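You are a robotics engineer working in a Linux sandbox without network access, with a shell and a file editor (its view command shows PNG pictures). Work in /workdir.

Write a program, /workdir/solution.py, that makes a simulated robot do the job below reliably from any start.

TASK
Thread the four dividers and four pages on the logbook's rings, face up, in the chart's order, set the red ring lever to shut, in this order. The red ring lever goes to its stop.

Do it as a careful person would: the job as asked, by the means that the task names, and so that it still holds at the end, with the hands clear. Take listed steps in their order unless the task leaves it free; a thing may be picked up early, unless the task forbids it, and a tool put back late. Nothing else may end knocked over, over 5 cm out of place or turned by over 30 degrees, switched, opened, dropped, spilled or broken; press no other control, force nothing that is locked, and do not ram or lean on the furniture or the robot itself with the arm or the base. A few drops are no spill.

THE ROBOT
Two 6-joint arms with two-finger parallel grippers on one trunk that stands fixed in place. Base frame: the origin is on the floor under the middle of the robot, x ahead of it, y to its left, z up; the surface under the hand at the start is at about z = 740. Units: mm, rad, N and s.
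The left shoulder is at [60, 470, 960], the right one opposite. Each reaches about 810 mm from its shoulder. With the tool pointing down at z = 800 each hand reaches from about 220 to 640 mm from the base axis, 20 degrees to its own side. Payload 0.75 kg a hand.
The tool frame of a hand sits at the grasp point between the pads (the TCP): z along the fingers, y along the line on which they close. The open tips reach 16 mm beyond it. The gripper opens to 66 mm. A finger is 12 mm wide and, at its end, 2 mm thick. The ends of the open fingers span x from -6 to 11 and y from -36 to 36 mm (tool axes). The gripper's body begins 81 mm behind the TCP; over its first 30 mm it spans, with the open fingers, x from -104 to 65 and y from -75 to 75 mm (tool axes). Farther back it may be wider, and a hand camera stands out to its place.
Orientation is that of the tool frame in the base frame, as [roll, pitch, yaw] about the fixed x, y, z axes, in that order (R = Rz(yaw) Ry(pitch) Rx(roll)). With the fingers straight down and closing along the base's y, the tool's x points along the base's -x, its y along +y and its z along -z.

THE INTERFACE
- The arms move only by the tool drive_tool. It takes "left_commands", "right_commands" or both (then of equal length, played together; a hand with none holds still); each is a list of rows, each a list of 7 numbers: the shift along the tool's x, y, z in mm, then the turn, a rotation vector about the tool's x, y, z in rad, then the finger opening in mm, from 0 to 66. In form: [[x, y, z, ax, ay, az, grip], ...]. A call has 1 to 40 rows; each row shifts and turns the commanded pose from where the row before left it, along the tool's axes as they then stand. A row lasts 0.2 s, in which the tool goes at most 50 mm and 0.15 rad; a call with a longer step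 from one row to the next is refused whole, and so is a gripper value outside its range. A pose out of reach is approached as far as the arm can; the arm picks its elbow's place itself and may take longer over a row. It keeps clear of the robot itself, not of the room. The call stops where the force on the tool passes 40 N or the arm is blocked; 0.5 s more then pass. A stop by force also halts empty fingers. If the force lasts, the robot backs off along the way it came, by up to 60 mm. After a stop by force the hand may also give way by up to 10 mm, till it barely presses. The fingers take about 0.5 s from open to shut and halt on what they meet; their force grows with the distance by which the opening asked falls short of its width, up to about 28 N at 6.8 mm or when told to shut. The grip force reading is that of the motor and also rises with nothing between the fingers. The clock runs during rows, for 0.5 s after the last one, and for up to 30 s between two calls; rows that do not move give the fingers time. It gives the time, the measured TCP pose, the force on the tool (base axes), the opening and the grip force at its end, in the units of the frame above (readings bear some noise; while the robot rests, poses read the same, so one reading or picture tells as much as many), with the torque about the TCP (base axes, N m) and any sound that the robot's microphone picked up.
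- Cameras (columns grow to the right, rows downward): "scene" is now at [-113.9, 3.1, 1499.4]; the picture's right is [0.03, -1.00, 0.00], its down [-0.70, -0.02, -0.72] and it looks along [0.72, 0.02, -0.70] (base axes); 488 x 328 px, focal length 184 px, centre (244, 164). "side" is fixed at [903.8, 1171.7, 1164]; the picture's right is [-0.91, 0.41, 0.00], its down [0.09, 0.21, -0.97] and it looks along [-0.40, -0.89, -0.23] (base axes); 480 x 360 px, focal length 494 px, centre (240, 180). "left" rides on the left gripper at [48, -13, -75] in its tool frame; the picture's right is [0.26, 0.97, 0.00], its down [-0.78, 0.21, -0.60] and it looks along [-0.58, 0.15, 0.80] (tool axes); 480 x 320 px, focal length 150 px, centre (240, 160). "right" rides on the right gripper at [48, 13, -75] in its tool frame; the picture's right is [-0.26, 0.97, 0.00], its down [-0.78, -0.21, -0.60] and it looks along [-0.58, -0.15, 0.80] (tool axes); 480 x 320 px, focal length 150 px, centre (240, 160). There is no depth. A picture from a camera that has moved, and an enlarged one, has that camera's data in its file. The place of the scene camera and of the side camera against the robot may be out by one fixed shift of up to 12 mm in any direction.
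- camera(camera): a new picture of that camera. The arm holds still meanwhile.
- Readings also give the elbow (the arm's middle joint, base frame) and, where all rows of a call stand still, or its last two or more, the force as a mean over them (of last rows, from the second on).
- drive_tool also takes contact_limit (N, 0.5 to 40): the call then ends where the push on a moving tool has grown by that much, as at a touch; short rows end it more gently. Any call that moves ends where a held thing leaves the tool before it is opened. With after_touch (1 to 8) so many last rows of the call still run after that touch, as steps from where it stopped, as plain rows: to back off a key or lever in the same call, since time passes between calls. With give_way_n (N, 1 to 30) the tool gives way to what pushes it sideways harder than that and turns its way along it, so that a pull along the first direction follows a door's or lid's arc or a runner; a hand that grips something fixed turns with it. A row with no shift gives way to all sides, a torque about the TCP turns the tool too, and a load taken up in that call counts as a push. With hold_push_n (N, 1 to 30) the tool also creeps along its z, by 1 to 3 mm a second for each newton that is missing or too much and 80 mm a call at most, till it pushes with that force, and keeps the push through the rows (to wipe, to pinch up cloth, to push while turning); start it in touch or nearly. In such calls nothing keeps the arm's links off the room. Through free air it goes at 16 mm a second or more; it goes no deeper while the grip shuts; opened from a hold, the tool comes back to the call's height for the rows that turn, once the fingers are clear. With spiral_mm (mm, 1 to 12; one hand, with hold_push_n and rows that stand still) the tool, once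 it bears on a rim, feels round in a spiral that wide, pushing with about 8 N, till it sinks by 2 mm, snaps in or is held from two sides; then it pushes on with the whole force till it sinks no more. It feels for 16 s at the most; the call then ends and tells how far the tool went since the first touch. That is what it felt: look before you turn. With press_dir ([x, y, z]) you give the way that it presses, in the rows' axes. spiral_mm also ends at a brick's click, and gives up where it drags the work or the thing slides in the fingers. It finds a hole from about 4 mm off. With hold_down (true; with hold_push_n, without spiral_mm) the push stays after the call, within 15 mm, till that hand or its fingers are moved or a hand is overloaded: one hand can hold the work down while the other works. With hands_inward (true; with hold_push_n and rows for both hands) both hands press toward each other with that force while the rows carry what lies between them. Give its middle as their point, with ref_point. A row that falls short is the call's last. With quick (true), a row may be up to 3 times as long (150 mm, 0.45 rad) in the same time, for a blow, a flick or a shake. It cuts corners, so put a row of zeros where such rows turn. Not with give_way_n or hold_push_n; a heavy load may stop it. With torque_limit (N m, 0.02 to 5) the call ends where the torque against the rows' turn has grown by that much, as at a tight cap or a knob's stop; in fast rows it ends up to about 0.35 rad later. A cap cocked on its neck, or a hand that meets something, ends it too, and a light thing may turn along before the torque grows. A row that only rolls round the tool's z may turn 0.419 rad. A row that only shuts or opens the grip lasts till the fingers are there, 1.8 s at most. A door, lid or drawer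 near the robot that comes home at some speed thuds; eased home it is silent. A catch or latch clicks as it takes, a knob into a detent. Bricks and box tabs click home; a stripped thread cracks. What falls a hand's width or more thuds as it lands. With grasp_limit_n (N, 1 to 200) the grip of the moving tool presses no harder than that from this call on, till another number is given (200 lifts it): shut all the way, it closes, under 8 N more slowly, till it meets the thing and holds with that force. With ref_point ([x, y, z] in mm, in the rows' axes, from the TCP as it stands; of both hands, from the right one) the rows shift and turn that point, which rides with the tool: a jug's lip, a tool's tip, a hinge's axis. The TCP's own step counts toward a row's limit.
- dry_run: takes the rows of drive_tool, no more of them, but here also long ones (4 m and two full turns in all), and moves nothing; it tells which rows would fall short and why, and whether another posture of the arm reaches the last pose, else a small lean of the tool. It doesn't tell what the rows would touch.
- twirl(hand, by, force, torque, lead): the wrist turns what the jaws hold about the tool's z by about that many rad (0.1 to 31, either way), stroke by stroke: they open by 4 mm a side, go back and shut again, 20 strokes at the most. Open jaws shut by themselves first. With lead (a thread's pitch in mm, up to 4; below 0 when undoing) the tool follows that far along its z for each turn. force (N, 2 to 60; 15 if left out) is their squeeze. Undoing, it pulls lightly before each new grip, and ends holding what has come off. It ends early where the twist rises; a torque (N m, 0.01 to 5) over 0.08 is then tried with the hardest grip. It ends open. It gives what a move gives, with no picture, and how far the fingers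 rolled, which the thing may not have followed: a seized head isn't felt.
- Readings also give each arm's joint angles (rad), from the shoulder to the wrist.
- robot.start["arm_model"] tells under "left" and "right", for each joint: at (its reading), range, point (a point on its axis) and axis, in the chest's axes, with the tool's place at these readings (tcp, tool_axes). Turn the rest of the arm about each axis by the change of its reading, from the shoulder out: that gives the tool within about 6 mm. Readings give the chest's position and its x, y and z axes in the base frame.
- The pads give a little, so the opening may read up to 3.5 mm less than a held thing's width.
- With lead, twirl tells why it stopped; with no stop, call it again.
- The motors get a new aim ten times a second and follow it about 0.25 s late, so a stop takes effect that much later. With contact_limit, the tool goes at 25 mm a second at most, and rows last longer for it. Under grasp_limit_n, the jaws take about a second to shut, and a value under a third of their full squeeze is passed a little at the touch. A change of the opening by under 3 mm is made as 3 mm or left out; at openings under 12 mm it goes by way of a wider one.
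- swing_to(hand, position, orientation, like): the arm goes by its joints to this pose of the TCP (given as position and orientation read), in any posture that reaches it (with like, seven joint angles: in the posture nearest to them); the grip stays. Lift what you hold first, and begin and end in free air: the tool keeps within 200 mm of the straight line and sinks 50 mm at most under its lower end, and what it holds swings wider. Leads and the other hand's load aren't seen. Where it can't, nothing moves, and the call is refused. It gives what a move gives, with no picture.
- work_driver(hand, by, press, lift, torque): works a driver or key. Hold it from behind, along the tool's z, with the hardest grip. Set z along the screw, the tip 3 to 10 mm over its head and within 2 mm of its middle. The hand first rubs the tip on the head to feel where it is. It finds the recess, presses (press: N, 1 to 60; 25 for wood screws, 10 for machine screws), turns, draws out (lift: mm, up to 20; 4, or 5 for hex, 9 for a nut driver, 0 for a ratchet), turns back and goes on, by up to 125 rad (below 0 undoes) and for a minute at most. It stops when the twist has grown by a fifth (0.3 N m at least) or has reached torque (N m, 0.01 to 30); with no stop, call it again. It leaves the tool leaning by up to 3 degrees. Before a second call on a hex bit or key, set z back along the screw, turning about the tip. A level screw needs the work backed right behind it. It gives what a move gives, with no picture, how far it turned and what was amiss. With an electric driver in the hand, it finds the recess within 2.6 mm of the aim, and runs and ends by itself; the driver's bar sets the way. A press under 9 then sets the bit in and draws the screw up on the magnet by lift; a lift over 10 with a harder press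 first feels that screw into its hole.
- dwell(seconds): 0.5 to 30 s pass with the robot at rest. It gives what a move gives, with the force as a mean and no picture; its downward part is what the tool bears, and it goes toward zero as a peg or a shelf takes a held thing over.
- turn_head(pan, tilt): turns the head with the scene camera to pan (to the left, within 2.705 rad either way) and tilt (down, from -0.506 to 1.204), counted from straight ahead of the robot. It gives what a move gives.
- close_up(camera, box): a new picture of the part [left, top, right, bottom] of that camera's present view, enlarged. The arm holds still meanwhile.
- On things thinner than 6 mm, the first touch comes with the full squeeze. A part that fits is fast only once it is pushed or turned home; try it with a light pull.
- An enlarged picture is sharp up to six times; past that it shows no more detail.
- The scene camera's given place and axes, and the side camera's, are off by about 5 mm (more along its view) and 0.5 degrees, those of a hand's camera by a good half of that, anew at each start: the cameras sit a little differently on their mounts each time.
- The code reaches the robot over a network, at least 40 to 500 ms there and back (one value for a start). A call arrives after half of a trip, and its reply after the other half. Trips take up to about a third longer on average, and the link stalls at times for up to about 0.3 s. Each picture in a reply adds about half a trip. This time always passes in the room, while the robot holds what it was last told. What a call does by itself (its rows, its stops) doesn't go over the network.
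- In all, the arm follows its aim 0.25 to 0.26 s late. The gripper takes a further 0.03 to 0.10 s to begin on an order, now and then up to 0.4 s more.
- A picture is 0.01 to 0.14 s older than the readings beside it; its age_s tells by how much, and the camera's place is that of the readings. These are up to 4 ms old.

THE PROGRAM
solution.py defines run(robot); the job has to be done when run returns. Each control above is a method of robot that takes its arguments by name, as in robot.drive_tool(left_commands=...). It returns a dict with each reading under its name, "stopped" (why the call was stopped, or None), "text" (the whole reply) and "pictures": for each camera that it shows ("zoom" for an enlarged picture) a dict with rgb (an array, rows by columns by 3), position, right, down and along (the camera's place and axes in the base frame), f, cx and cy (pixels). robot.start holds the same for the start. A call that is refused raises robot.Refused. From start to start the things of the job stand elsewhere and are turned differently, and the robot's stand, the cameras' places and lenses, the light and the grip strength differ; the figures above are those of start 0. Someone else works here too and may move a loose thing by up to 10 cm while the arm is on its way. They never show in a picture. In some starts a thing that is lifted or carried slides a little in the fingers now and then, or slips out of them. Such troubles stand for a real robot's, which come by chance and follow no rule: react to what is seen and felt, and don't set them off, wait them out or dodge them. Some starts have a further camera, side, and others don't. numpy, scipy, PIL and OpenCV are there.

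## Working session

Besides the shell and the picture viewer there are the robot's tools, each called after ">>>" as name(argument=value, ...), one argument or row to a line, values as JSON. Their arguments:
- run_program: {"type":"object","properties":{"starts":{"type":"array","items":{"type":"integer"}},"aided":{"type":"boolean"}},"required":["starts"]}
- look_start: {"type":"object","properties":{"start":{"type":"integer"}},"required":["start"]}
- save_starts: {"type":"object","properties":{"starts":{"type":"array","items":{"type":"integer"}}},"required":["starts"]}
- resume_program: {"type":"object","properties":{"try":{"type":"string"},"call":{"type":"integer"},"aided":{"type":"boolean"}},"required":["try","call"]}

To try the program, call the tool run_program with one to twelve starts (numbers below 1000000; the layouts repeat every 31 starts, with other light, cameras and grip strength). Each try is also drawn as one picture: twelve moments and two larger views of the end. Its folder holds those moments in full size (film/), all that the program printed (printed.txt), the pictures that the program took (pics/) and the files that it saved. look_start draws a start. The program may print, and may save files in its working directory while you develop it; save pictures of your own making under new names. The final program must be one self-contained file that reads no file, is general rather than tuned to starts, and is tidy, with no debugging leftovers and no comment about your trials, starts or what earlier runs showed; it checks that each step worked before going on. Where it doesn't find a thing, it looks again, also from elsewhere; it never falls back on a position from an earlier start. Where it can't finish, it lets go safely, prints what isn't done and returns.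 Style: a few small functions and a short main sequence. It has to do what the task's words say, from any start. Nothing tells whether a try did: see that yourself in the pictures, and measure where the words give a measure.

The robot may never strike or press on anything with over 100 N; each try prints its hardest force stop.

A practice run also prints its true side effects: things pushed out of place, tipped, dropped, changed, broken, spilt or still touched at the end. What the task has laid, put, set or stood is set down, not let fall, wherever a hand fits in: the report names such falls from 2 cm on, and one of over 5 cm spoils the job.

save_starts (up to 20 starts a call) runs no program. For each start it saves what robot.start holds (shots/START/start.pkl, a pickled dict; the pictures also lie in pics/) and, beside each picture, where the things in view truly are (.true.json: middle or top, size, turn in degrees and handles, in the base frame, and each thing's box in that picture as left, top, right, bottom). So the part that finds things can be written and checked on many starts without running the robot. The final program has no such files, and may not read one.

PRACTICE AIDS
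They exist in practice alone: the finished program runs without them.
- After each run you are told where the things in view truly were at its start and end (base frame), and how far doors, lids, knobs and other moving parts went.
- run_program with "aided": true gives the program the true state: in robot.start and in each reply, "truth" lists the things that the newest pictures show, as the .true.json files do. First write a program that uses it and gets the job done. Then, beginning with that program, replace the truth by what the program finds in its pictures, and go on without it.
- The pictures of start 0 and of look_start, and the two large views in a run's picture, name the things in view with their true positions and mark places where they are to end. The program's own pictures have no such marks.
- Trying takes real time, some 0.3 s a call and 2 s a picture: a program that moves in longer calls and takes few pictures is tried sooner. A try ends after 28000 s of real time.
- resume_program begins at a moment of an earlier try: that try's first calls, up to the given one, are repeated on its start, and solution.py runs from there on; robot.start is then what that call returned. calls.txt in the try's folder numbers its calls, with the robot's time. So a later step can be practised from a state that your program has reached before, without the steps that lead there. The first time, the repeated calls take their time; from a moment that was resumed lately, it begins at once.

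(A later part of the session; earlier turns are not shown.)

```bash
cd /workdir && cat src/a_base.py src/b_arm.py
```

```text
"""File four dividers and four pages on the logbook's rings, then shut the rings.

Units are mm and rad, poses are 4 x 4 matrices. A sheet's frame has its origin between
its two holes, x toward its heading and z out of its face; the binder's frame lies
likewise between its two posts. The world frame is the base frame as the scene camera
sees it; each arm is calibrated against that by its own camera.
"""
from contextlib import suppress
from copy import deepcopy
from itertools import chain, product
from operator import itemgetter

import cv2
import numpy as np
from numpy.linalg import inv, norm
from scipy.spatial.transform import Rotation

TABLE = 740.0
LEVEL = {"binder": TABLE + 2.6, "page": TABLE + 21.7, "divider": TABLE + 47.0}
COLOURS = ("red", "yellow", "green", "blue")
TINT = {"white": (0, .3, .7), "dark": (-.3, -.4, -.3),
        "red": (1, -1, 0), "yellow": (0, 1, -1), "green": (-1, 1, 0), "blue": (-1, 0, 1)}
TIP = np.array([3.0, 0.0, 16.0])  # where the fingertips meet, in the tool frame


class Trouble(Exception):
    """A step did not work."""


# ---------------------------------------------------------------- geometry

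def turn(vector):
    return cv2.Rodrigues(np.array(vector, float))[0]


def turn_vector(matrix):
    return Rotation.from_matrix(matrix[:3, :3]).as_rotvec()


def swivel(start, end):
    """The least turn that takes one direction to the other."""
    axis = np.cross(start, end)
    return turn(axis / (norm(axis) + 1e-12) * np.arctan2(norm(axis), np.dot(start, end)))


def frame(place=(0, 0, 0), axes=np.eye(3)):
    pose = np.eye(4)
    pose[:3, :3], pose[:3, 3] = axes, place
    return pose


def step(twist):
    return frame(twist[:3], turn(twist[3:6]))


def twist_of(pose):
    return np.r_[pose[:3, 3], turn_vector(pose)]


def span(first, second):
    """By how many mm two poses differ, for things the size of a sheet."""
    twist = twist_of(inv(first) @ second)
    return max(norm(twist[:3]), 80 * norm(twist[3:]))


def flat(x, y, yaw, z=0.0):
    return frame((x, y, z), turn([0, 0, yaw]))


def put(pose, points):
    return np.asarray(points, float) @ pose[:3, :3].T + pose[:3, 3]


def yaw_of(pose):
    return np.arctan2(pose[1, 0], pose[0, 0])


def grid(*spans):
    return np.stack(np.meshgrid(*[np.linspace(*span) for span in spans]), -1).reshape(-1, len(spans))


def tool_at(tip, heading, pitch, roll):
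    """The tool pose with the fingertips at tip. Angles are in degrees; at a roll of 0
    the tool's y points up, at 180 down, and at 90 its x points up."""
    heading, pitch, roll = np.radians([heading, pitch, roll])
    level = np.array([[0, 0, 1], [1, 0, 0], [0, 1, 0]], float)
    axes = turn([0, 0, heading]) @ turn([0, pitch, 0]) @ level @ turn([0, 0, roll])
    return frame(tip, axes) @ frame(-TIP)


# ---------------------------------------------------------------- fitting outlines to pictures

class View:
    """A picture and its camera. Pixels that are not free are left out of every fit."""

    def __init__(self, picture):
        axes = np.column_stack([picture[key] for key in ("right", "down", "along")])
        self.pose = frame(picture["position"], Rotation.from_matrix(axes).as_matrix())
        self.f, self.centre = picture["f"], np.array([picture["cx"], picture["cy"]])
        self.rgb = cv2.GaussianBlur(picture["rgb"].astype(np.float32), (0, 0), .7)
        self.size = np.array(self.rgb.shape[1::-1])
        self.free = np.ones(self.rgb.shape[:2], np.float32)

    def pixel(self, points, pose=None):
        pose = self.pose if pose is None else pose
        local = (np.asarray(points, float) - pose[:3, 3]) @ pose[:3, :3]
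        return self.centre + self.f * local[..., :2] / np.maximum(local[..., 2:], .01)

    def ray(self, pixels):
        plane = (np.asarray(pixels, float) - self.centre) / self.f
        return np.insert(plane, 2, 1, axis=-1) @ self.pose[:3, :3].T

    def on_level(self, pixels, z):
        ray = self.ray(pixels)
        return self.pose[:3, 3] + ray * (z - self.pose[2, 3]) / ray[..., 2:]

    def hide(self, points, margin=4):
        """Leave out the part of the picture that a thing with these points covers."""
        points = points[put(inv(self.pose), points)[:, 2] > 5]
        if len(points) > 2:
            hull = cv2.convexHull(self.pixel(points).astype(np.int32))
            cv2.polylines(cv2.fillConvexPoly(self.free, hull, 0), [hull], True, 0, 2 * margin)


def sample(image, pixels):
    """The image's values at a 2-d grid of pixel places; zero outside it."""
    at = (np.clip(pixels, -99, 9999) - .5).astype(np.float32)
    return cv2.remap(image, at[..., 0], at[..., 1], cv2.INTER_LINEAR)


def edge_line(corners, tint, gap=6.0):
    """Rows of (point, tangent, tint) along a line that has this tint on its left."""
    corners = np.array([(*corner, 0)[:3] for corner in corners], float)
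    rows = []
    for a, b in zip(corners, corners[1:]):
        count = max(1, int(norm(b - a) / gap))
        rows += [np.r_[a + (b - a) * (k + .5) / count, (b - a) / norm(b - a), TINT[tint]]
                 for k in range(count)]
    return np.array(rows)


def edge_box(x0, x1, y0, y1, tint, gap=6.0):
    return edge_line([(x0, y0), (x1, y0), (x1, y1), (x0, y1), (x0, y0)], tint, gap)


def hole_rim(tint):
    angles = np.linspace(0, -2 * np.pi, 17)
    return edge_line(4 * np.c_[np.cos(angles), np.sin(angles)], tint)


def punched(edges, rim):
    return np.concatenate([edges] + [placed(frame(hole), rim) for hole in HOLES])


def placed(pose, edges):
    return np.c_[put(pose, edges[:, :3]), edges[:, 3:6] @ pose[:3, :3].T, edges[:, 6:]]


def showing(view, poses, edges):
    """How well the edges show at each of these camera poses."""
    at, ahead = (view.pixel((points - poses[:, None, :3, 3]) @ poses[:, :3, :3], np.eye(4))
                 for points in (edges[..., :3], edges[..., :3] + edges[..., 3:6]))
    length = norm(ahead - at, axis=2, keepdims=True) + 1e-9
    across = 3 * (ahead - at)[..., ::-1] * [-1, 1] / length
    drop = ((sample(view.rgb, at - across) - sample(view.rgb, at + across)) * edges[..., 6:]).sum(2)
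    free = sample(view.free, at - across) * sample(view.free, at + across)
    return (np.clip(drop, -40, 40) * free * np.minimum(length[..., 0], .2)).sum(1)


def match_edges(view, pose, edges, reach):
    """Seek each edge point's step within reach pixels: (found, pixel, normal, in view)."""
    at = view.pixel(edges[:, :3], pose)
    along = view.pixel(edges[:, :3] + .2 * edges[:, 3:6], pose) - at
    along /= norm(along, axis=1, keepdims=True) + 1e-9
    normal = along[:, ::-1] * [-1, 1]
    offsets = np.arange(-reach - 1, reach + 1.1, .5)
    places = at[:, None] + offsets[:, None] * normal[:, None]
    colour = sum(sample(view.rgb, places + k * along[:, None]) for k in (-1, 0, 1)) / 3
    free = sample(view.free, places) > .99
    drop = ((colour[:, :-2] - colour[:, 2:]) * edges[:, None, 6:]).sum(2)
    before, here, after = drop[:, :-2], drop[:, 1:-1], drop[:, 2:]
    peak = (here >= before) & (here > after) & (here > 4) & free[:, :-4] & free[:, 4:]
    offsets = offsets[2:-2]
    best = np.arange(len(at)), (here * peak * np.exp(-.5 * (offsets / (reach + 1)) ** 2)).argmax(1)
    bend = np.minimum(before[best] - 2 * here[best] + after[best], -1e-6)
    offset = offsets[best[1]] + .25 * (before[best] - after[best]) / bend
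    return peak[best], at + offset[:, None] * normal, normal, free[:, free.shape[1] // 2]


class Fit:
    """Fit numbers x, expected within their spread about zero, so that model(x), a list of
    (view, camera pose, edges), lies on the pictures."""

    def __init__(self, model, spread, reaches=(10, 7, 4, 2, 2), start=0):
        spread = np.array(spread, float)
        self.x = np.zeros(len(spread)) + start
        for reach in reaches:
            matches = [match_edges(*part, reach) for part in model(self.x)]

            def misfit(x):
                return np.concatenate([
                    ((view.pixel(edges[ok, :3], pose) - pixel[ok]) * normal[ok]).sum(1)
                    for (view, pose, edges), (ok, pixel, normal, _) in zip(model(x), matches)])

            now = misfit(self.x)
            slopes = np.column_stack([(misfit(self.x + d / 1e3) - now) * 1e3 for d in np.diag(spread)])
            change = np.zeros(len(spread))
            for scale in np.geomspace(1.5 * reach, max(.8, reach / 3), 6):
                weight = (1 + ((now + slopes @ change) / scale) ** 2) ** -2 / (.3 + reach / 4) ** 2
                firmness = slopes.T @ (slopes * weight[:, None]) + np.eye(len(spread))
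                change = -np.linalg.solve(firmness, slopes.T @ (weight * now) + self.x / spread)
            self.x = self.x + change * spread
        self.seen = np.concatenate([match[3] for match in matches])
        self.hit = np.concatenate([match[0] for match in matches])
        self.hit[self.hit] = abs(misfit(self.x)) < 1.2
        self.share = (self.hit & self.seen).sum() / max(self.seen.sum(), 1)
        self.covariance = inv(firmness) * np.outer(spread, spread)


def seek(model, spread, count=1500, reaches=(10, 8, 5, 3, 2, 2)):
    """The best of several fits, started from the most promising of many guesses."""
    def scores(guesses):
        shown = 0
        for parts in zip(*map(model, guesses)):
            views, poses, edges = zip(*parts)
            shown += showing(views[0], np.array(poses), edges[0] if edges[0] is edges[1] else np.array(edges))
        return shown / (1 + norm(np.divide(guesses, spread), axis=1) ** 2 / 100)

    guesses = np.random.default_rng(0).normal(size=(count, len(spread))) * spread
    fits = [Fit(model, spread, reaches, x) for x in (0, *guesses[scores(guesses).argsort()[-count // 500:]])]
    return fits[scores([fit.x for fit in fits]).argmax()]


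def outline_of(kind, colour):
    if kind == "page":
        return np.r_[edge_box(-85.5, 85.5, -98, 10, "white"), edge_box(44, 79.5, -94, -11, colour)]
    if kind == "divider":
        return edge_box(-85.5, 85.5, -98, 20, colour)
    return np.concatenate([edge_box(-92, 92, *span, "white")
                           for span in ((-107.2, 42.8), (49, 92.5), (99, 247))])


BINDER = ("binder", "white")
SHEETS = [(kind, colour) for kind in ("divider", "page") for colour in COLOURS]
OUTLINE = {thing: outline_of(*thing) for thing in SHEETS + [BINDER]}
TAB_AT_FOOT = ("divider", "blue")
LEFT_EDGE = {"page": 10, "divider": 20}
HOLES = np.array([(-40.0, 0, 0), (40.0, 0, 0)])
POSTS = HOLES + (0, 0, 30)  # their tips

# ---------------------------------------------------------------- the arms

def finger_outline(opening):
    lines = []
    for s in (1, -1):
        y = opening / 2
        back = [(14.85, s * (y + 17.6), -19), (7.8, s * (y + 2.1), 16)]
        pad = [(7.8, s * y, 16), (-1.95, s * y, 16), (-20.4, s * (y + 5.1), -34)]
        lines += [edge_line(line[::s], "dark", 1.7) for line in (back, pad)]
    return np.concatenate(lines)


class Arm:
    """One arm. Its readings are off by some degrees, so it is steered through a model of
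    those errors that is fitted anew whenever its camera has found where the hand truly is."""

    JOINTS = [0, 1, 3, 4, 5, 6]
    # joint offsets, joint sag per N m, shift and turn of the base, shift and turn of the tool
    SPREAD = np.repeat([.05, .01, 5, .005, 2.5, .005], [6, 6, 3, 3, 3, 3])
    DRIFT = np.repeat([.004, 0, 0, 0, .7, .003], [6, 6, 3, 3, 3, 3])

    def __init__(self, robot, side):
        self.robot, self.side, self.sign = robot, side, 1 if side == "left" else -1
        start, model = robot.start, robot.start["arm_model"][side]
        chest = frame(start["chest position"])
        self.points = put(chest, model["point"])[self.JOINTS]
        self.axes = np.array(model["axis"])[self.JOINTS]
        self.axes /= norm(self.axes, axis=1, keepdims=True)
        self.zero = np.array(model["at"])[self.JOINTS]
        self.limits = np.array(model["range"])[self.JOINTS].T + [[.03], [-.03]]
        axes = Rotation.from_matrix(np.array(model["tool_axes"]).T).as_matrix()
        self.home = chest @ frame(model["tcp"], axes)
        self.errors, self.doubt = np.zeros(len(self.SPREAD)), np.diag(self.SPREAD ** 2)
        self.slack = np.array([[3, 22, 5, 6, 8, 3], [3, 8, 5, 1, 0, 3]]) / 1e3
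        self.opening, self.empty_width = 66, 0
        self.note(start)
        self.aim = self.reading
        view = self.whole = View(start["pictures"][side])
        self.given_mount, fingers = inv(self.reading) @ view.pose, finger_outline(self.width)
        fit = Fit(lambda x: [(view, frame(x) @ self.given_mount, fingers)], [3] * 3, (14, 10, 7, 4, 2, 2))
        self.mount = frame(fit.x) @ self.given_mount

    def note(self, reply):
        value = {key[len(self.side) + 1:]: reply[key] for key in reply if key.startswith(self.side)}
        self.q, self.width = np.array(value["joint angles"])[self.JOINTS], value["width"]
        self.force = np.array(value["force"])  # debug
        self.read(frame(value["position"], Rotation.from_euler("xyz", value["orientation"]).as_matrix()))

    def read(self, pose):
        self.reading, self.q = pose, self.solve(pose, self.q, true=False)[0]

    def chain(self, q):
        """The tool's pose as it would be read, and each joint's point and axis."""
        pose, points, axes = np.eye(4), [], []
        for point, axis, angle in zip(self.points, self.axes, q - self.zero):
            points.append(pose[:3, :3] @ point + pose[:3, 3])
            axes.append(pose[:3, :3] @ axis)
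            bend = turn(axis * angle)
            pose = pose @ frame(point - bend @ point, bend)
        return pose @ self.home, np.array(points), np.array(axes)

    def loads(self, q):
        """Roughly the torque of the arm's weight on each joint, in N m."""
        pose, points, axes = self.chain(q)
        weights = ((points[2], 8, 2), (points[4], 7, 3), (put(pose, (-10, 0, -110)), 10, 6))
        torque = np.zeros(6)
        for centre, weight, count in weights:
            lever = (centre - points) / 1e3
            torque[:count] += (weight * (axes[:, 1] * lever[:, 0] - axes[:, 0] * lever[:, 1]))[:count]
        return torque

    def true_at(self, q, errors=None, loads=None):
        errors = self.errors if errors is None else errors
        loads = self.loads(q) if loads is None else loads
        return step(errors[12:18]) @ self.chain(q + errors[:6] + errors[6:12] * loads)[0] @ step(errors[18:])

    @property
    def pose(self):
        return self.true_at(self.q)

    def solve(self, goal, q, true=True):
        """Joint readings near q that bring the tool to the goal, and by how much they miss it."""
        for _ in range(40):
            pose, points, axes = self.chain(q)
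            pose = self.true_at(q) if true else pose
            miss = np.r_[goal[:3, 3] - pose[:3, 3], 200 * turn_vector(goal[:3, :3] @ pose[:3, :3].T)]
            if norm(miss) < .02:
                break
            slopes = np.r_[np.cross(axes, pose[:3, 3] - points).T, 200 * axes.T]
            change = np.linalg.solve(slopes.T @ slopes + 25 * np.eye(6), slopes.T @ miss)
            q = np.clip(q + change * min(1, .4 / abs(change).max()), *self.limits)
        return q, norm(miss)

    def posture(self, goal):
        """Joint readings for the goal with the wrist bent the way it is at the start, or None."""
        for roll in (0, 1.5, -1.5):
            q, miss = self.solve(goal, np.array([.4, .3, 1.8, roll, 1, -roll]))
            if miss < .5 and q[4] > .15 and q[2] > .45:
                return q
        return None

    def commands(self, postures):
        aims = [self.aim] + [self.chain(q)[0] for q in postures]
        rows = [[*twist_of(inv(a) @ b).tolist(), float(self.opening)] for a, b in zip(aims, aims[1:])]
        return {self.side + "_commands": rows}

    def play(self, postures):
        for first in range(0, len(postures), 40):
            some = postures[first:first + 40]
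            reply = self.robot.drive_tool(**self.commands(some))
            self.note(reply)
            self.aim = self.chain(some[-1])[0]
            if reply["stopped"] or "out of reach" in reply["text"]:
                self.aim = self.reading
                raise Trouble(f"the {self.side} arm was stopped: {reply['stopped'] or 'out of reach'}")

    def anchor(self):
        """Set the aim outright, since moves are relative and one that fell short leaves it unknown."""
        angles = Rotation.from_matrix(self.aim[:3, :3]).as_euler("xyz")
        self.note(self.robot.swing_to(hand=self.side, position=self.aim[:3, 3].tolist(),
                                      orientation=angles.tolist(), like=np.insert(self.q, 2, 0).tolist()))

    def reaches(self, *goals):
        """Whether the arm can take these poses in turn without meeting the robot itself."""
        postures = [self.posture(goal) for goal in goals]
        if any(q is None for q in postures):
            return False
        way = [*np.linspace(self.aimed(), postures[0], 20), *postures[1:]]
        return "short" not in self.robot.dry_run(**self.commands(way))["text"]

    def next_posture(self, goal, q):
        q, miss = self.solve(goal, q)
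        if miss > 1:
            raise Trouble(f"a way is out of the {self.side} arm's reach")
        return q

    def aimed(self):
        return self.solve(self.aim, self.q, true=False)[0]

    def swing(self, goal):
        """Go to the goal by the joints."""
        first, last = self.aimed(), self.posture(goal)
        if last is None:
            raise Trouble(f"a pose is out of the {self.side} arm's reach")
        way = [self.chain(q)[0] for q in np.linspace(first, last, 9)]
        steps = np.array([twist_of(inv(a) @ b) for a, b in zip(way, way[1:])])
        count = 8 * max(norm(steps[:, :3], axis=1).max() / 42, norm(steps[:, 3:], axis=1).max() / .13)
        self.play(np.linspace(first, last, int(count) + 2)[1:])

    def go(self, *goals, pace=30):
        """Go straight through the goals, by pace mm a row."""
        postures = [self.aimed()]
        for goal in goals:
            pose = self.true_at(postures[-1])
            twist = twist_of(inv(pose) @ goal)
            count = int(max(norm(twist[:3]) / pace, norm(twist[3:]) / min(.12, pace / 200))) + 1
            for share in np.linspace(0, 1, count + 1)[1:]:
                postures.append(self.next_posture(pose @ step(twist * share), postures[-1]))
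        self.play(postures[1:])

    def glide(self, *goals, pace=3):
        """Follow a short way closely: aim each joint ahead by the slack that friction leaves it."""
        postures, q = [], self.q
        for goal in goals:
            target = self.next_posture(goal, q)
            way = np.sign(target - q) * (abs(target - q) > .0012)
            index = (way > 0).astype(int), np.arange(6)
            count = int(max(span(self.true_at(q), goal) / pace, abs(target - q).max() / .04)) + 1
            postures += list(np.linspace(q, target, count + 1)[1:] + way * self.slack[index])
            q = target
        self.play(postures + postures[-1:] * 2 + [q + (self.slack[1] - self.slack[0]) / 2])
        self.slack[index] = np.clip(self.slack[index] + .5 * way * (q - self.q), -.01, .035)

    def settle(self, goal, within, tries=3):
        for _ in range(tries):
            if span(self.pose, goal) > within:
                self.glide(goal, pace=10)

    def jaws(self, opening):
        self.opening = opening
        self.play([self.aimed()] * 2)

    @property
    def holds(self):
        return self.opening == 0 and self.width > self.empty_width + .08
```

```bash
cd /workdir && cat src/c_see.py src/d_room.py
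```

```text
# ---------------------------------------------------------------- seeing

# hue, its play and the least saturation
HUES = {"red": (4, 13, .4), "yellow": (49, 10, .55), "green": (132, 30, .27), "blue": (217, 25, .3)}


def coloured(view, colour):
    hue, richness, light = cv2.split(cv2.cvtColor(view.rgb / 255, cv2.COLOR_RGB2HSV))
    middle, play, least = HUES[colour]
    return view.free * (abs((hue - middle + 180) % 360 - 180) < play) * (richness > least) * (light > .15)


def has_colour(view, thing, poses):
    """For each pose, whether the picture has the thing's colour where it belongs."""
    if thing == BINDER:
        return np.ones(len(poses), bool)
    mask = cv2.dilate(coloured(view, thing[1]), np.ones((5, 5)))

    def filled(x0, x1):
        spots = grid((x0, x1, 2), (-80, -20, 4), (0, 0, 1), (1, 1, 1)) @ np.transpose(poses, (0, 2, 1))
        return sample(mask, view.pixel(spots[..., :3])).mean(1) > .6

    return filled(56, 68) & ~filled(-60, 0) if thing[0] == "page" else filled(-60, 0)


def blobs(view, colour):
    mask = cv2.morphologyEx(coloured(view, colour).astype(np.uint8), cv2.MORPH_CLOSE, np.ones((3, 3)))
    found = cv2.findContours(mask, cv2.RETR_EXTERNAL, cv2.CHAIN_APPROX_NONE)[0]
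    return [blob[:, 0] for blob in sorted(found, key=cv2.contourArea, reverse=True) if len(blob) > 15]


def box_around(view, point, zoom):
    half = view.size / zoom / 2
    middle = np.clip(view.pixel(point), half, view.size - half)
    return np.r_[middle - half, middle + half].tolist()


def apart(first, second):
    """How far a sheet's holes are at one pose from where they are at the other."""
    return norm((put(first, HOLES) - put(second, HOLES))[:, :2], axis=1).max()


def fit_lying(view, thing, guess):
    """How much shows of a lying thing's least visible kind of edge near the guess, and at which pose."""
    fit = seek(lambda x: [(view, inv(guess @ flat(*x)) @ view.pose, OUTLINE[thing])], (8, 8, .08), 2000, (5, 3, 2, 2))
    kinds = np.unique(abs(OUTLINE[thing][:, 3:]), axis=0, return_inverse=True)[1].ravel()
    expected = np.maximum(np.bincount(kinds, fit.seen), np.bincount(kinds) / 2)
    return (np.bincount(kinds, fit.hit) / expected).min(), guess @ flat(*fit.x)


def likely_places(view, thing):
    """The two best poses for the thing in a picture of the whole table."""
    spots = grid((220, 700, 41), (-600, 600, 101), (-.6, .6, 13))
    guesses = np.tile(flat(0, 0, 0, LEVEL[thing[0]]), (len(spots), 1, 1))
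    guesses[:, :2, 3], guesses[:, :3, :3] = spots[:, :2], Rotation.from_rotvec(spots * (0, 0, 1)).as_matrix()
    batches = [some[has_colour(view, thing, some)] for some in np.array_split(guesses, 20)]
    scores = [showing(view, inv(some) @ view.pose, OUTLINE[thing][::4]) if len(some) else [] for some in batches]
    fits = [fit_lying(view, thing, guess) for guess in np.concatenate(batches)[np.concatenate(scores).argsort()[-6:]]]
    return [pose for _, pose in sorted(fits, key=itemgetter(0), reverse=True)[:2]]


def lies_at(view, thing, pose):
    fit = Fit(lambda x: [(view, view.pose, placed(pose @ flat(*x), OUTLINE[thing]))], (5, 5, .05), (5, 3, 2))
    debug("target", round(fit.share, 2), fit.x)
    return fit.share > .65 and apart(pose, pose @ flat(*fit.x)) < 5


class Scene:
    """The scene camera, and the places of the things as it has seen them."""

    TILT = .87

    def __init__(self, robot):
        self.robot, self.correction, self.places = robot, np.eye(4), {}
        robot.turn_head(pan=0, tilt=self.TILT)
        self.whole = View(robot.camera(camera="scene")["pictures"]["scene"])

    def view(self, point, zoom):
        view = View(self.robot.close_up(camera="scene", box=box_around(self.whole, point, zoom))["pictures"]["zoom"])
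        view.pose = view.pose @ self.correction
        return view

    def edges(self):
        return np.concatenate([placed(pose, OUTLINE[thing]) for thing, pose in self.places.items()])

    def check(self, thing, guess, least=.6):
        """The thing's pose if it lies near the guess, else None; and the picture."""
        view = self.view(put(guess, OUTLINE[thing][:, :3].mean(0)), 5)
        share, pose = fit_lying(view, thing, guess)
        debug("check", thing, round(share, 2), twist_of(inv(guess) @ pose)[[0, 1, 5]] * [1, 1, 57], show=[(view, view.pose, placed(pose, OUTLINE[thing]))])
        return (pose if share > least and has_colour(view, thing, [pose]).all() else None), view

    def overview(self, pan):
        self.robot.turn_head(pan=pan, tilt=self.TILT)
        view = self.view((430, 0, TABLE), 1.5)
        self.robot.turn_head(pan=0, tilt=self.TILT)
        return view

    def find(self, thing, overviews=(), least=.6):
        """Seek the thing in these pictures, then in new ones with the head turned this way and that."""
        for overview in chain(overviews, map(self.overview, (0, .4, -.4))):
            for guess in likely_places(overview, thing):
                pose, view = self.check(thing, guess, least)
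                if pose is not None:
                    self.places[thing] = pose
                    return view
        raise Trouble(f"the {thing[1]} {thing[0]} is not to be seen")

    def locate(self, thing):
        """Look where the thing is now: where it was, or else anywhere."""
        pose = self.check(thing, self.places[thing])[0] if thing in self.places else None
        if pose is None:
            self.find(thing)
        else:
            self.places[thing] = pose
        return self.places[thing]

    def survey(self):
        """Find everything. Outlines fit only loosely till the camera's pose is corrected."""
        overview, views = self.overview(0), {}
        for things in (SHEETS, [BINDER]):
            views.update({thing: self.find(thing, [overview], .3) for thing in things})
            self.true_up(views)

    def true_up(self, views):
        """Correct the camera's pose by the things' known sizes and heights, given a view of each."""
        def poses(x):
            return {thing: self.places[thing] @ flat(*move) for thing, move in zip(views, x[6:].reshape(-1, 3))}

        fit = Fit(lambda x: [(views[thing], views[thing].pose @ step(x), placed(pose, OUTLINE[thing]))
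                             for thing, pose in poses(x).items()],
                  [7] * 3 + [.008] * 3 + [30, 30, .1] * len(views), (5, 3, 2, 2))
        self.places.update(poses(fit.x))
        self.correction = self.correction @ step(fit.x)
        for view in views.values():
            view.pose = view.pose @ step(fit.x)
        debug("survey", twist_of(self.correction) * [1, 1, 1, 57, 57, 57], fit.share)

    def read_chart(self):
        """The chart shows two rows of four: dividers in full colour, pages by their headers."""
        view = self.view((780, 30, TABLE + 130), 2.2)
        for thing, pose in self.places.items():
            view.hide(put(pose, OUTLINE[thing][:, :3]), 1)
        paper = (view.rgb.min(2) > .75 * view.rgb.max(2)) & (view.rgb.min(2) > 90)
        spots = {}
        for colour in COLOURS:
            drawn = []
            for blob in blobs(view, colour):
                inside = cv2.fillConvexPoly(np.zeros(paper.shape, np.uint8), cv2.convexHull(blob), 1)
                around = cv2.dilate(inside, np.ones((9, 9))) > cv2.dilate(inside, np.ones((5, 5)))
                if paper[around].mean() > .85 and view.free[around].all():
                    drawn.append((blob[:, 0].mean(), blob[:, 1].min()))
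            spots.update(zip((("divider", colour), ("page", colour)), drawn))
        if len(spots) < len(SHEETS):
            raise Trouble("the chart cannot be read")
        rows = sorted(spots, key=lambda thing: spots[thing][1])
        return sorted(rows[:4], key=spots.get) + sorted(rows[4:], key=spots.get)


def hand_view(arm, point=None):
    """A picture from the hand's camera with its fingers left out, enlarged about the point if given."""
    if point is None:
        view = View(arm.robot.camera(camera=arm.side)["pictures"][arm.side])
    else:
        arm.whole.pose = arm.pose @ arm.mount
        view = View(arm.robot.close_up(camera=arm.side, box=box_around(arm.whole, point, 2))["pictures"]["zoom"])
    arm.read(view.pose @ inv(arm.given_mount))
    view.pose = arm.pose @ arm.mount
    fingers = put(arm.pose, hand_points(arm.sign, arm.width)[0])
    view.hide(fingers[::2])
    view.hide(fingers[1::2])
    return view


def fix_hand(arm, scene, sheet=None):
    """Find where the hand truly is from the things that its camera sees past the held sheet.
    Gives the picture, or None if it does not match them."""
    view, loads = hand_view(arm), arm.loads(arm.q)
    view.free[cv2.dilate(view.rgb.max(2), np.ones((9, 9))) < 70] = 0
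    if sheet:
        view.hide(sheet.outline(), 10)
    play, edges = np.linalg.cholesky(arm.doubt + np.diag(arm.DRIFT ** 2)), scene.edges()
    fit = seek(lambda x: [(view, arm.true_at(arm.q, arm.errors + play @ x, loads) @ arm.mount, edges)], np.ones(len(play)))
    pose = arm.true_at(arm.q, arm.errors + play @ fit.x)  # debug
    debug("fix", arm.side, twist_of(inv(arm.pose) @ pose) * [1, 1, 1, 57, 57, 57], round(norm(fit.x), 1), fit.hit.sum(), fit.seen.sum(), show=[(view, pose @ arm.mount, scene.edges())])
    if fit.hit.sum() < (100 if sheet else 25) or norm(fit.x) > 10 * fit.share - 3:
        return None
    arm.errors, arm.doubt = arm.errors + play @ fit.x, play @ fit.covariance @ play.T
    view.pose = arm.pose @ arm.mount
    return view


def fit_hole(views, middle, rim):
    shifts = grid(*[(-6, 6, 9)] * 3)
    poses = inv([middle @ frame(shift) for shift in shifts])
    start = shifts[sum(showing(view, poses @ view.pose, rim) for view in views).argmax()]
    return Fit(lambda x: [(view, view.pose, placed(middle @ frame(x), rim)) for view in views], [4] * 3, (3, 2, 2), start)


class HeldSheet:
    """A sheet pinched by one hand, which has just shut on it where it was at this pose."""

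    def __init__(self, thing, arm, pose):
        self.thing, self.arm, self.seen_well = thing, arm, False
        self.held = inv(arm.pose @ frame(TIP)) @ pose  # seen from the fingertips
        self.flatten()

    def flatten(self):
        """Take it to lie flat in the plane between the pads."""
        self.held = frame(axes=swivel(self.held[:3, 2], (0, -self.arm.sign, 0))) @ self.held
        self.held[1, 3], self.bend = 0, np.zeros(6)

    def pose(self):
        return self.arm.pose @ frame(TIP) @ self.held

    def tool_for(self, pose):
        return pose @ inv(frame(TIP) @ self.held)

    def drooping(self):
        """How it sits in the right hand's fingers when it is held out flat."""
        return frame(axes=turn([.28 * (self.thing[0] == "page"), 0, 0])) @ self.held

    def bent(self, rows, more=0):
        """The rows with their points moved as the sheet is bent. They sag and draw in a little;
        a page whose ends sag droops less as a whole, and one that twists also leans."""
        bend, out = self.bend + more, rows[:, :2] + (0, 44)
        u, v = (out / (85, 54)).T
        wings = 1.5 * np.hypot(u, .4) - .6
        sag = np.c_[wings, u * v, v * v, wings * v, u ** 3, wings - u * u] @ bend
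        out = out * (1 - .6 * sag ** 2 / (out ** 2).sum(1))[:, None]
        points = np.c_[out + (0, 34), sag] @ turn([.0105 * bend[0], .014 * bend[1], 0]) - (0, 78, 0)
        return np.c_[points, rows[:, 3:]]

    def outline(self):
        return put(self.pose(), self.bent(OUTLINE[self.thing][:, :3]))

    def fit_to(self, views, edges, spread, count, least):
        """Find how it has slid and turned in the fingers (six numbers) and how it is bent (six)."""
        fingertips, pose = self.arm.pose @ frame(TIP), self.pose()

        def slipped(x):
            return frame(fingertips[:3, 3]) @ step(x) @ frame(-fingertips[:3, 3]) @ pose

        def model(x):
            back, shape = inv(slipped(x)), self.bent(edges, x[6:])
            return [(view, back @ view.pose, shape) for view in views]

        fit = seek(model, spread * (1 if self.thing[0] == "page" else np.repeat((1, .5, .01), (3, 3, 6))), count)
        debug("sheet", fit.x * np.repeat([1, 57, 1], [3, 3, 6]), round(fit.share, 2), show=model(fit.x))
        if fit.share < least:
            raise Trouble("it is not to be seen in the fingers")
        self.held, self.bend = inv(fingertips) @ slipped(fit.x), self.bend + fit.x[6:]
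        return fit.share

    def locate(self, scene):
        """Find the hanging sheet, seen from behind, as a patch of the colour that its middle has."""
        view = scene.view(put(self.pose(), (0, -44, 0)), 3)
        middle = view.pixel(put(self.pose(), grid((-50, 10, 5), (-70, -20, 5), (0, 0, 1))))
        unlike = norm(view.rgb - np.median(sample(view.rgb, middle[None])[0], 0), axis=2)
        view.rgb = np.dstack([120 - 120 * np.exp(-unlike / 80)] * 3)
        edges = punched(edge_box(-85, 85, -97.5, LEFT_EDGE[self.thing[0]] - .5, "white"), hole_rim("white"))
        self.fit_to([view], edges, np.array([.7, 6, 6, .25, .08, .25] + [1.5] * 6), 12000, .62)

    def find_holes(self, scene, watcher):
        """Where the two holes are, as the scene camera and the other hand's camera see them.
        The binder's place is brought up to date as well."""
        binder, kind = scene.places[BINDER], self.thing[0]
        views = [scene.view(put(binder, (10, 0, 30)), 6), hand_view(watcher, put(binder, (0, 15, 25)))]
        behind = deepcopy(views)
        for view in behind:
            view.hide(self.outline(), 8)
        fit = seek(lambda x: [(view, inv(binder @ flat(*x[:3])) @ view.pose @ step(x[3:] * k), OUTLINE[BINDER])
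                              for k, view in enumerate(behind)], [5, 5, .03] + [1] * 3 + [.005] * 3, 1000, (7, 4, 2, 2))
        if fit.share < .7:
            raise Trouble("the binder is not where it was seen")
        scene.places[BINDER], views[1].pose = binder @ flat(*fit.x[:3]), views[1].pose @ step(fit.x[3:])
        debug("binder", fit.x[:6], round(fit.share, 2))
        rim = hole_rim("white" if kind == "page" else self.thing[1])
        edges = punched(OUTLINE[self.thing], rim[::2])
        share = self.fit_to(views, edges, np.array([3, 3, 3, .1, .06, .04, 9, 5, 3, 3, 4, 6]), 4000, .45)
        middles = [self.pose() @ frame(middle) for middle in self.bent(HOLES)]
        fits = [fit_hole(views, middle, rim) for middle in middles]
        debug("rims", np.ravel([f.x for f in fits]), [f.hit.reshape(2, -1).sum(1).tolist() for f in fits])
        plain = [fit.hit.reshape(2, -1).sum(1).min() > 5 and norm(fit.x) < 18 * (1 - share) + 1 for fit in fits]
        self.seen_well = share > .7 or all(plain)
        return np.array([put(middle, fit.x * seen) for middle, fit, seen in zip(middles, fits, plain)])

# ---------------------------------------------------------------- keeping clear

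def hand_points(sign, opening):
    """Points all over the fingers and the gripper's body, in the tool frame."""
    across, out, back, side = grid((0, 1, 5), (0, 1, 5), (0, 1, 20), (-1, 1, 2)).T
    back = 96 * back ** 1.5
    x0, x1 = np.maximum(-2 - .37 * back, -28), np.minimum(8 + .2 * back, 23)
    y0, y1 = np.minimum(.1 * back, 5), np.minimum(2 + .44 * back, 26)
    fingers = np.c_[x0 + (x1 - x0) * across, side * (opening / 2 + y0 + (y1 - y0) * out), 16 - back]
    rail = grid((-22, 18, 4), (-75, 75, 25), (-105, -80, 3))
    camera = grid((40, 65, 2), (-10, 10, 3), (-97, -77, 3)) - (0, 14 * sign, 0)
    bracket = grid((-112, 18, 8), (-24, 24, 3), (-140, -100, 3))
    wrist = grid((-30, 30, 3), (-30, 30, 3), (-230, -140, 5))
    return fingers, np.r_[rail, camera, bracket, wrist]


def gap_to(points, boxes):
    """The least distance of the points from boxes given as (pose, low corner, high corner)."""
    gaps = []
    for pose, low, high in boxes:
        local = put(inv(pose), points)
        out = np.maximum(low - local, local - high)
        gaps.append((norm(np.maximum(out, 0), axis=1) + np.minimum(out.max(1), 0)).min())
    return min(gaps)


def sheet_box(kind, pose):
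    return (pose, (-86, -98, -1), (86, 10, 0)) if kind == "page" else (pose, (-86, -98, -2), (86, 20, 0))


def rack_boxes(page):
    """The wooden block under a page, the one for the divider behind it, and their base."""
    return [(page, (-63.5, -117, -22), (95, 19, -1)), (page, (141, -117, -22), (263, 19, 23)),
            (page, (95, -117, -22), (141, 19, -14))]


FURNITURE = [(np.eye(4), (190, -900, 0), (1200, 900, TABLE)), (np.eye(4), (-300, -560, 0), (180, 560, 833))]
```

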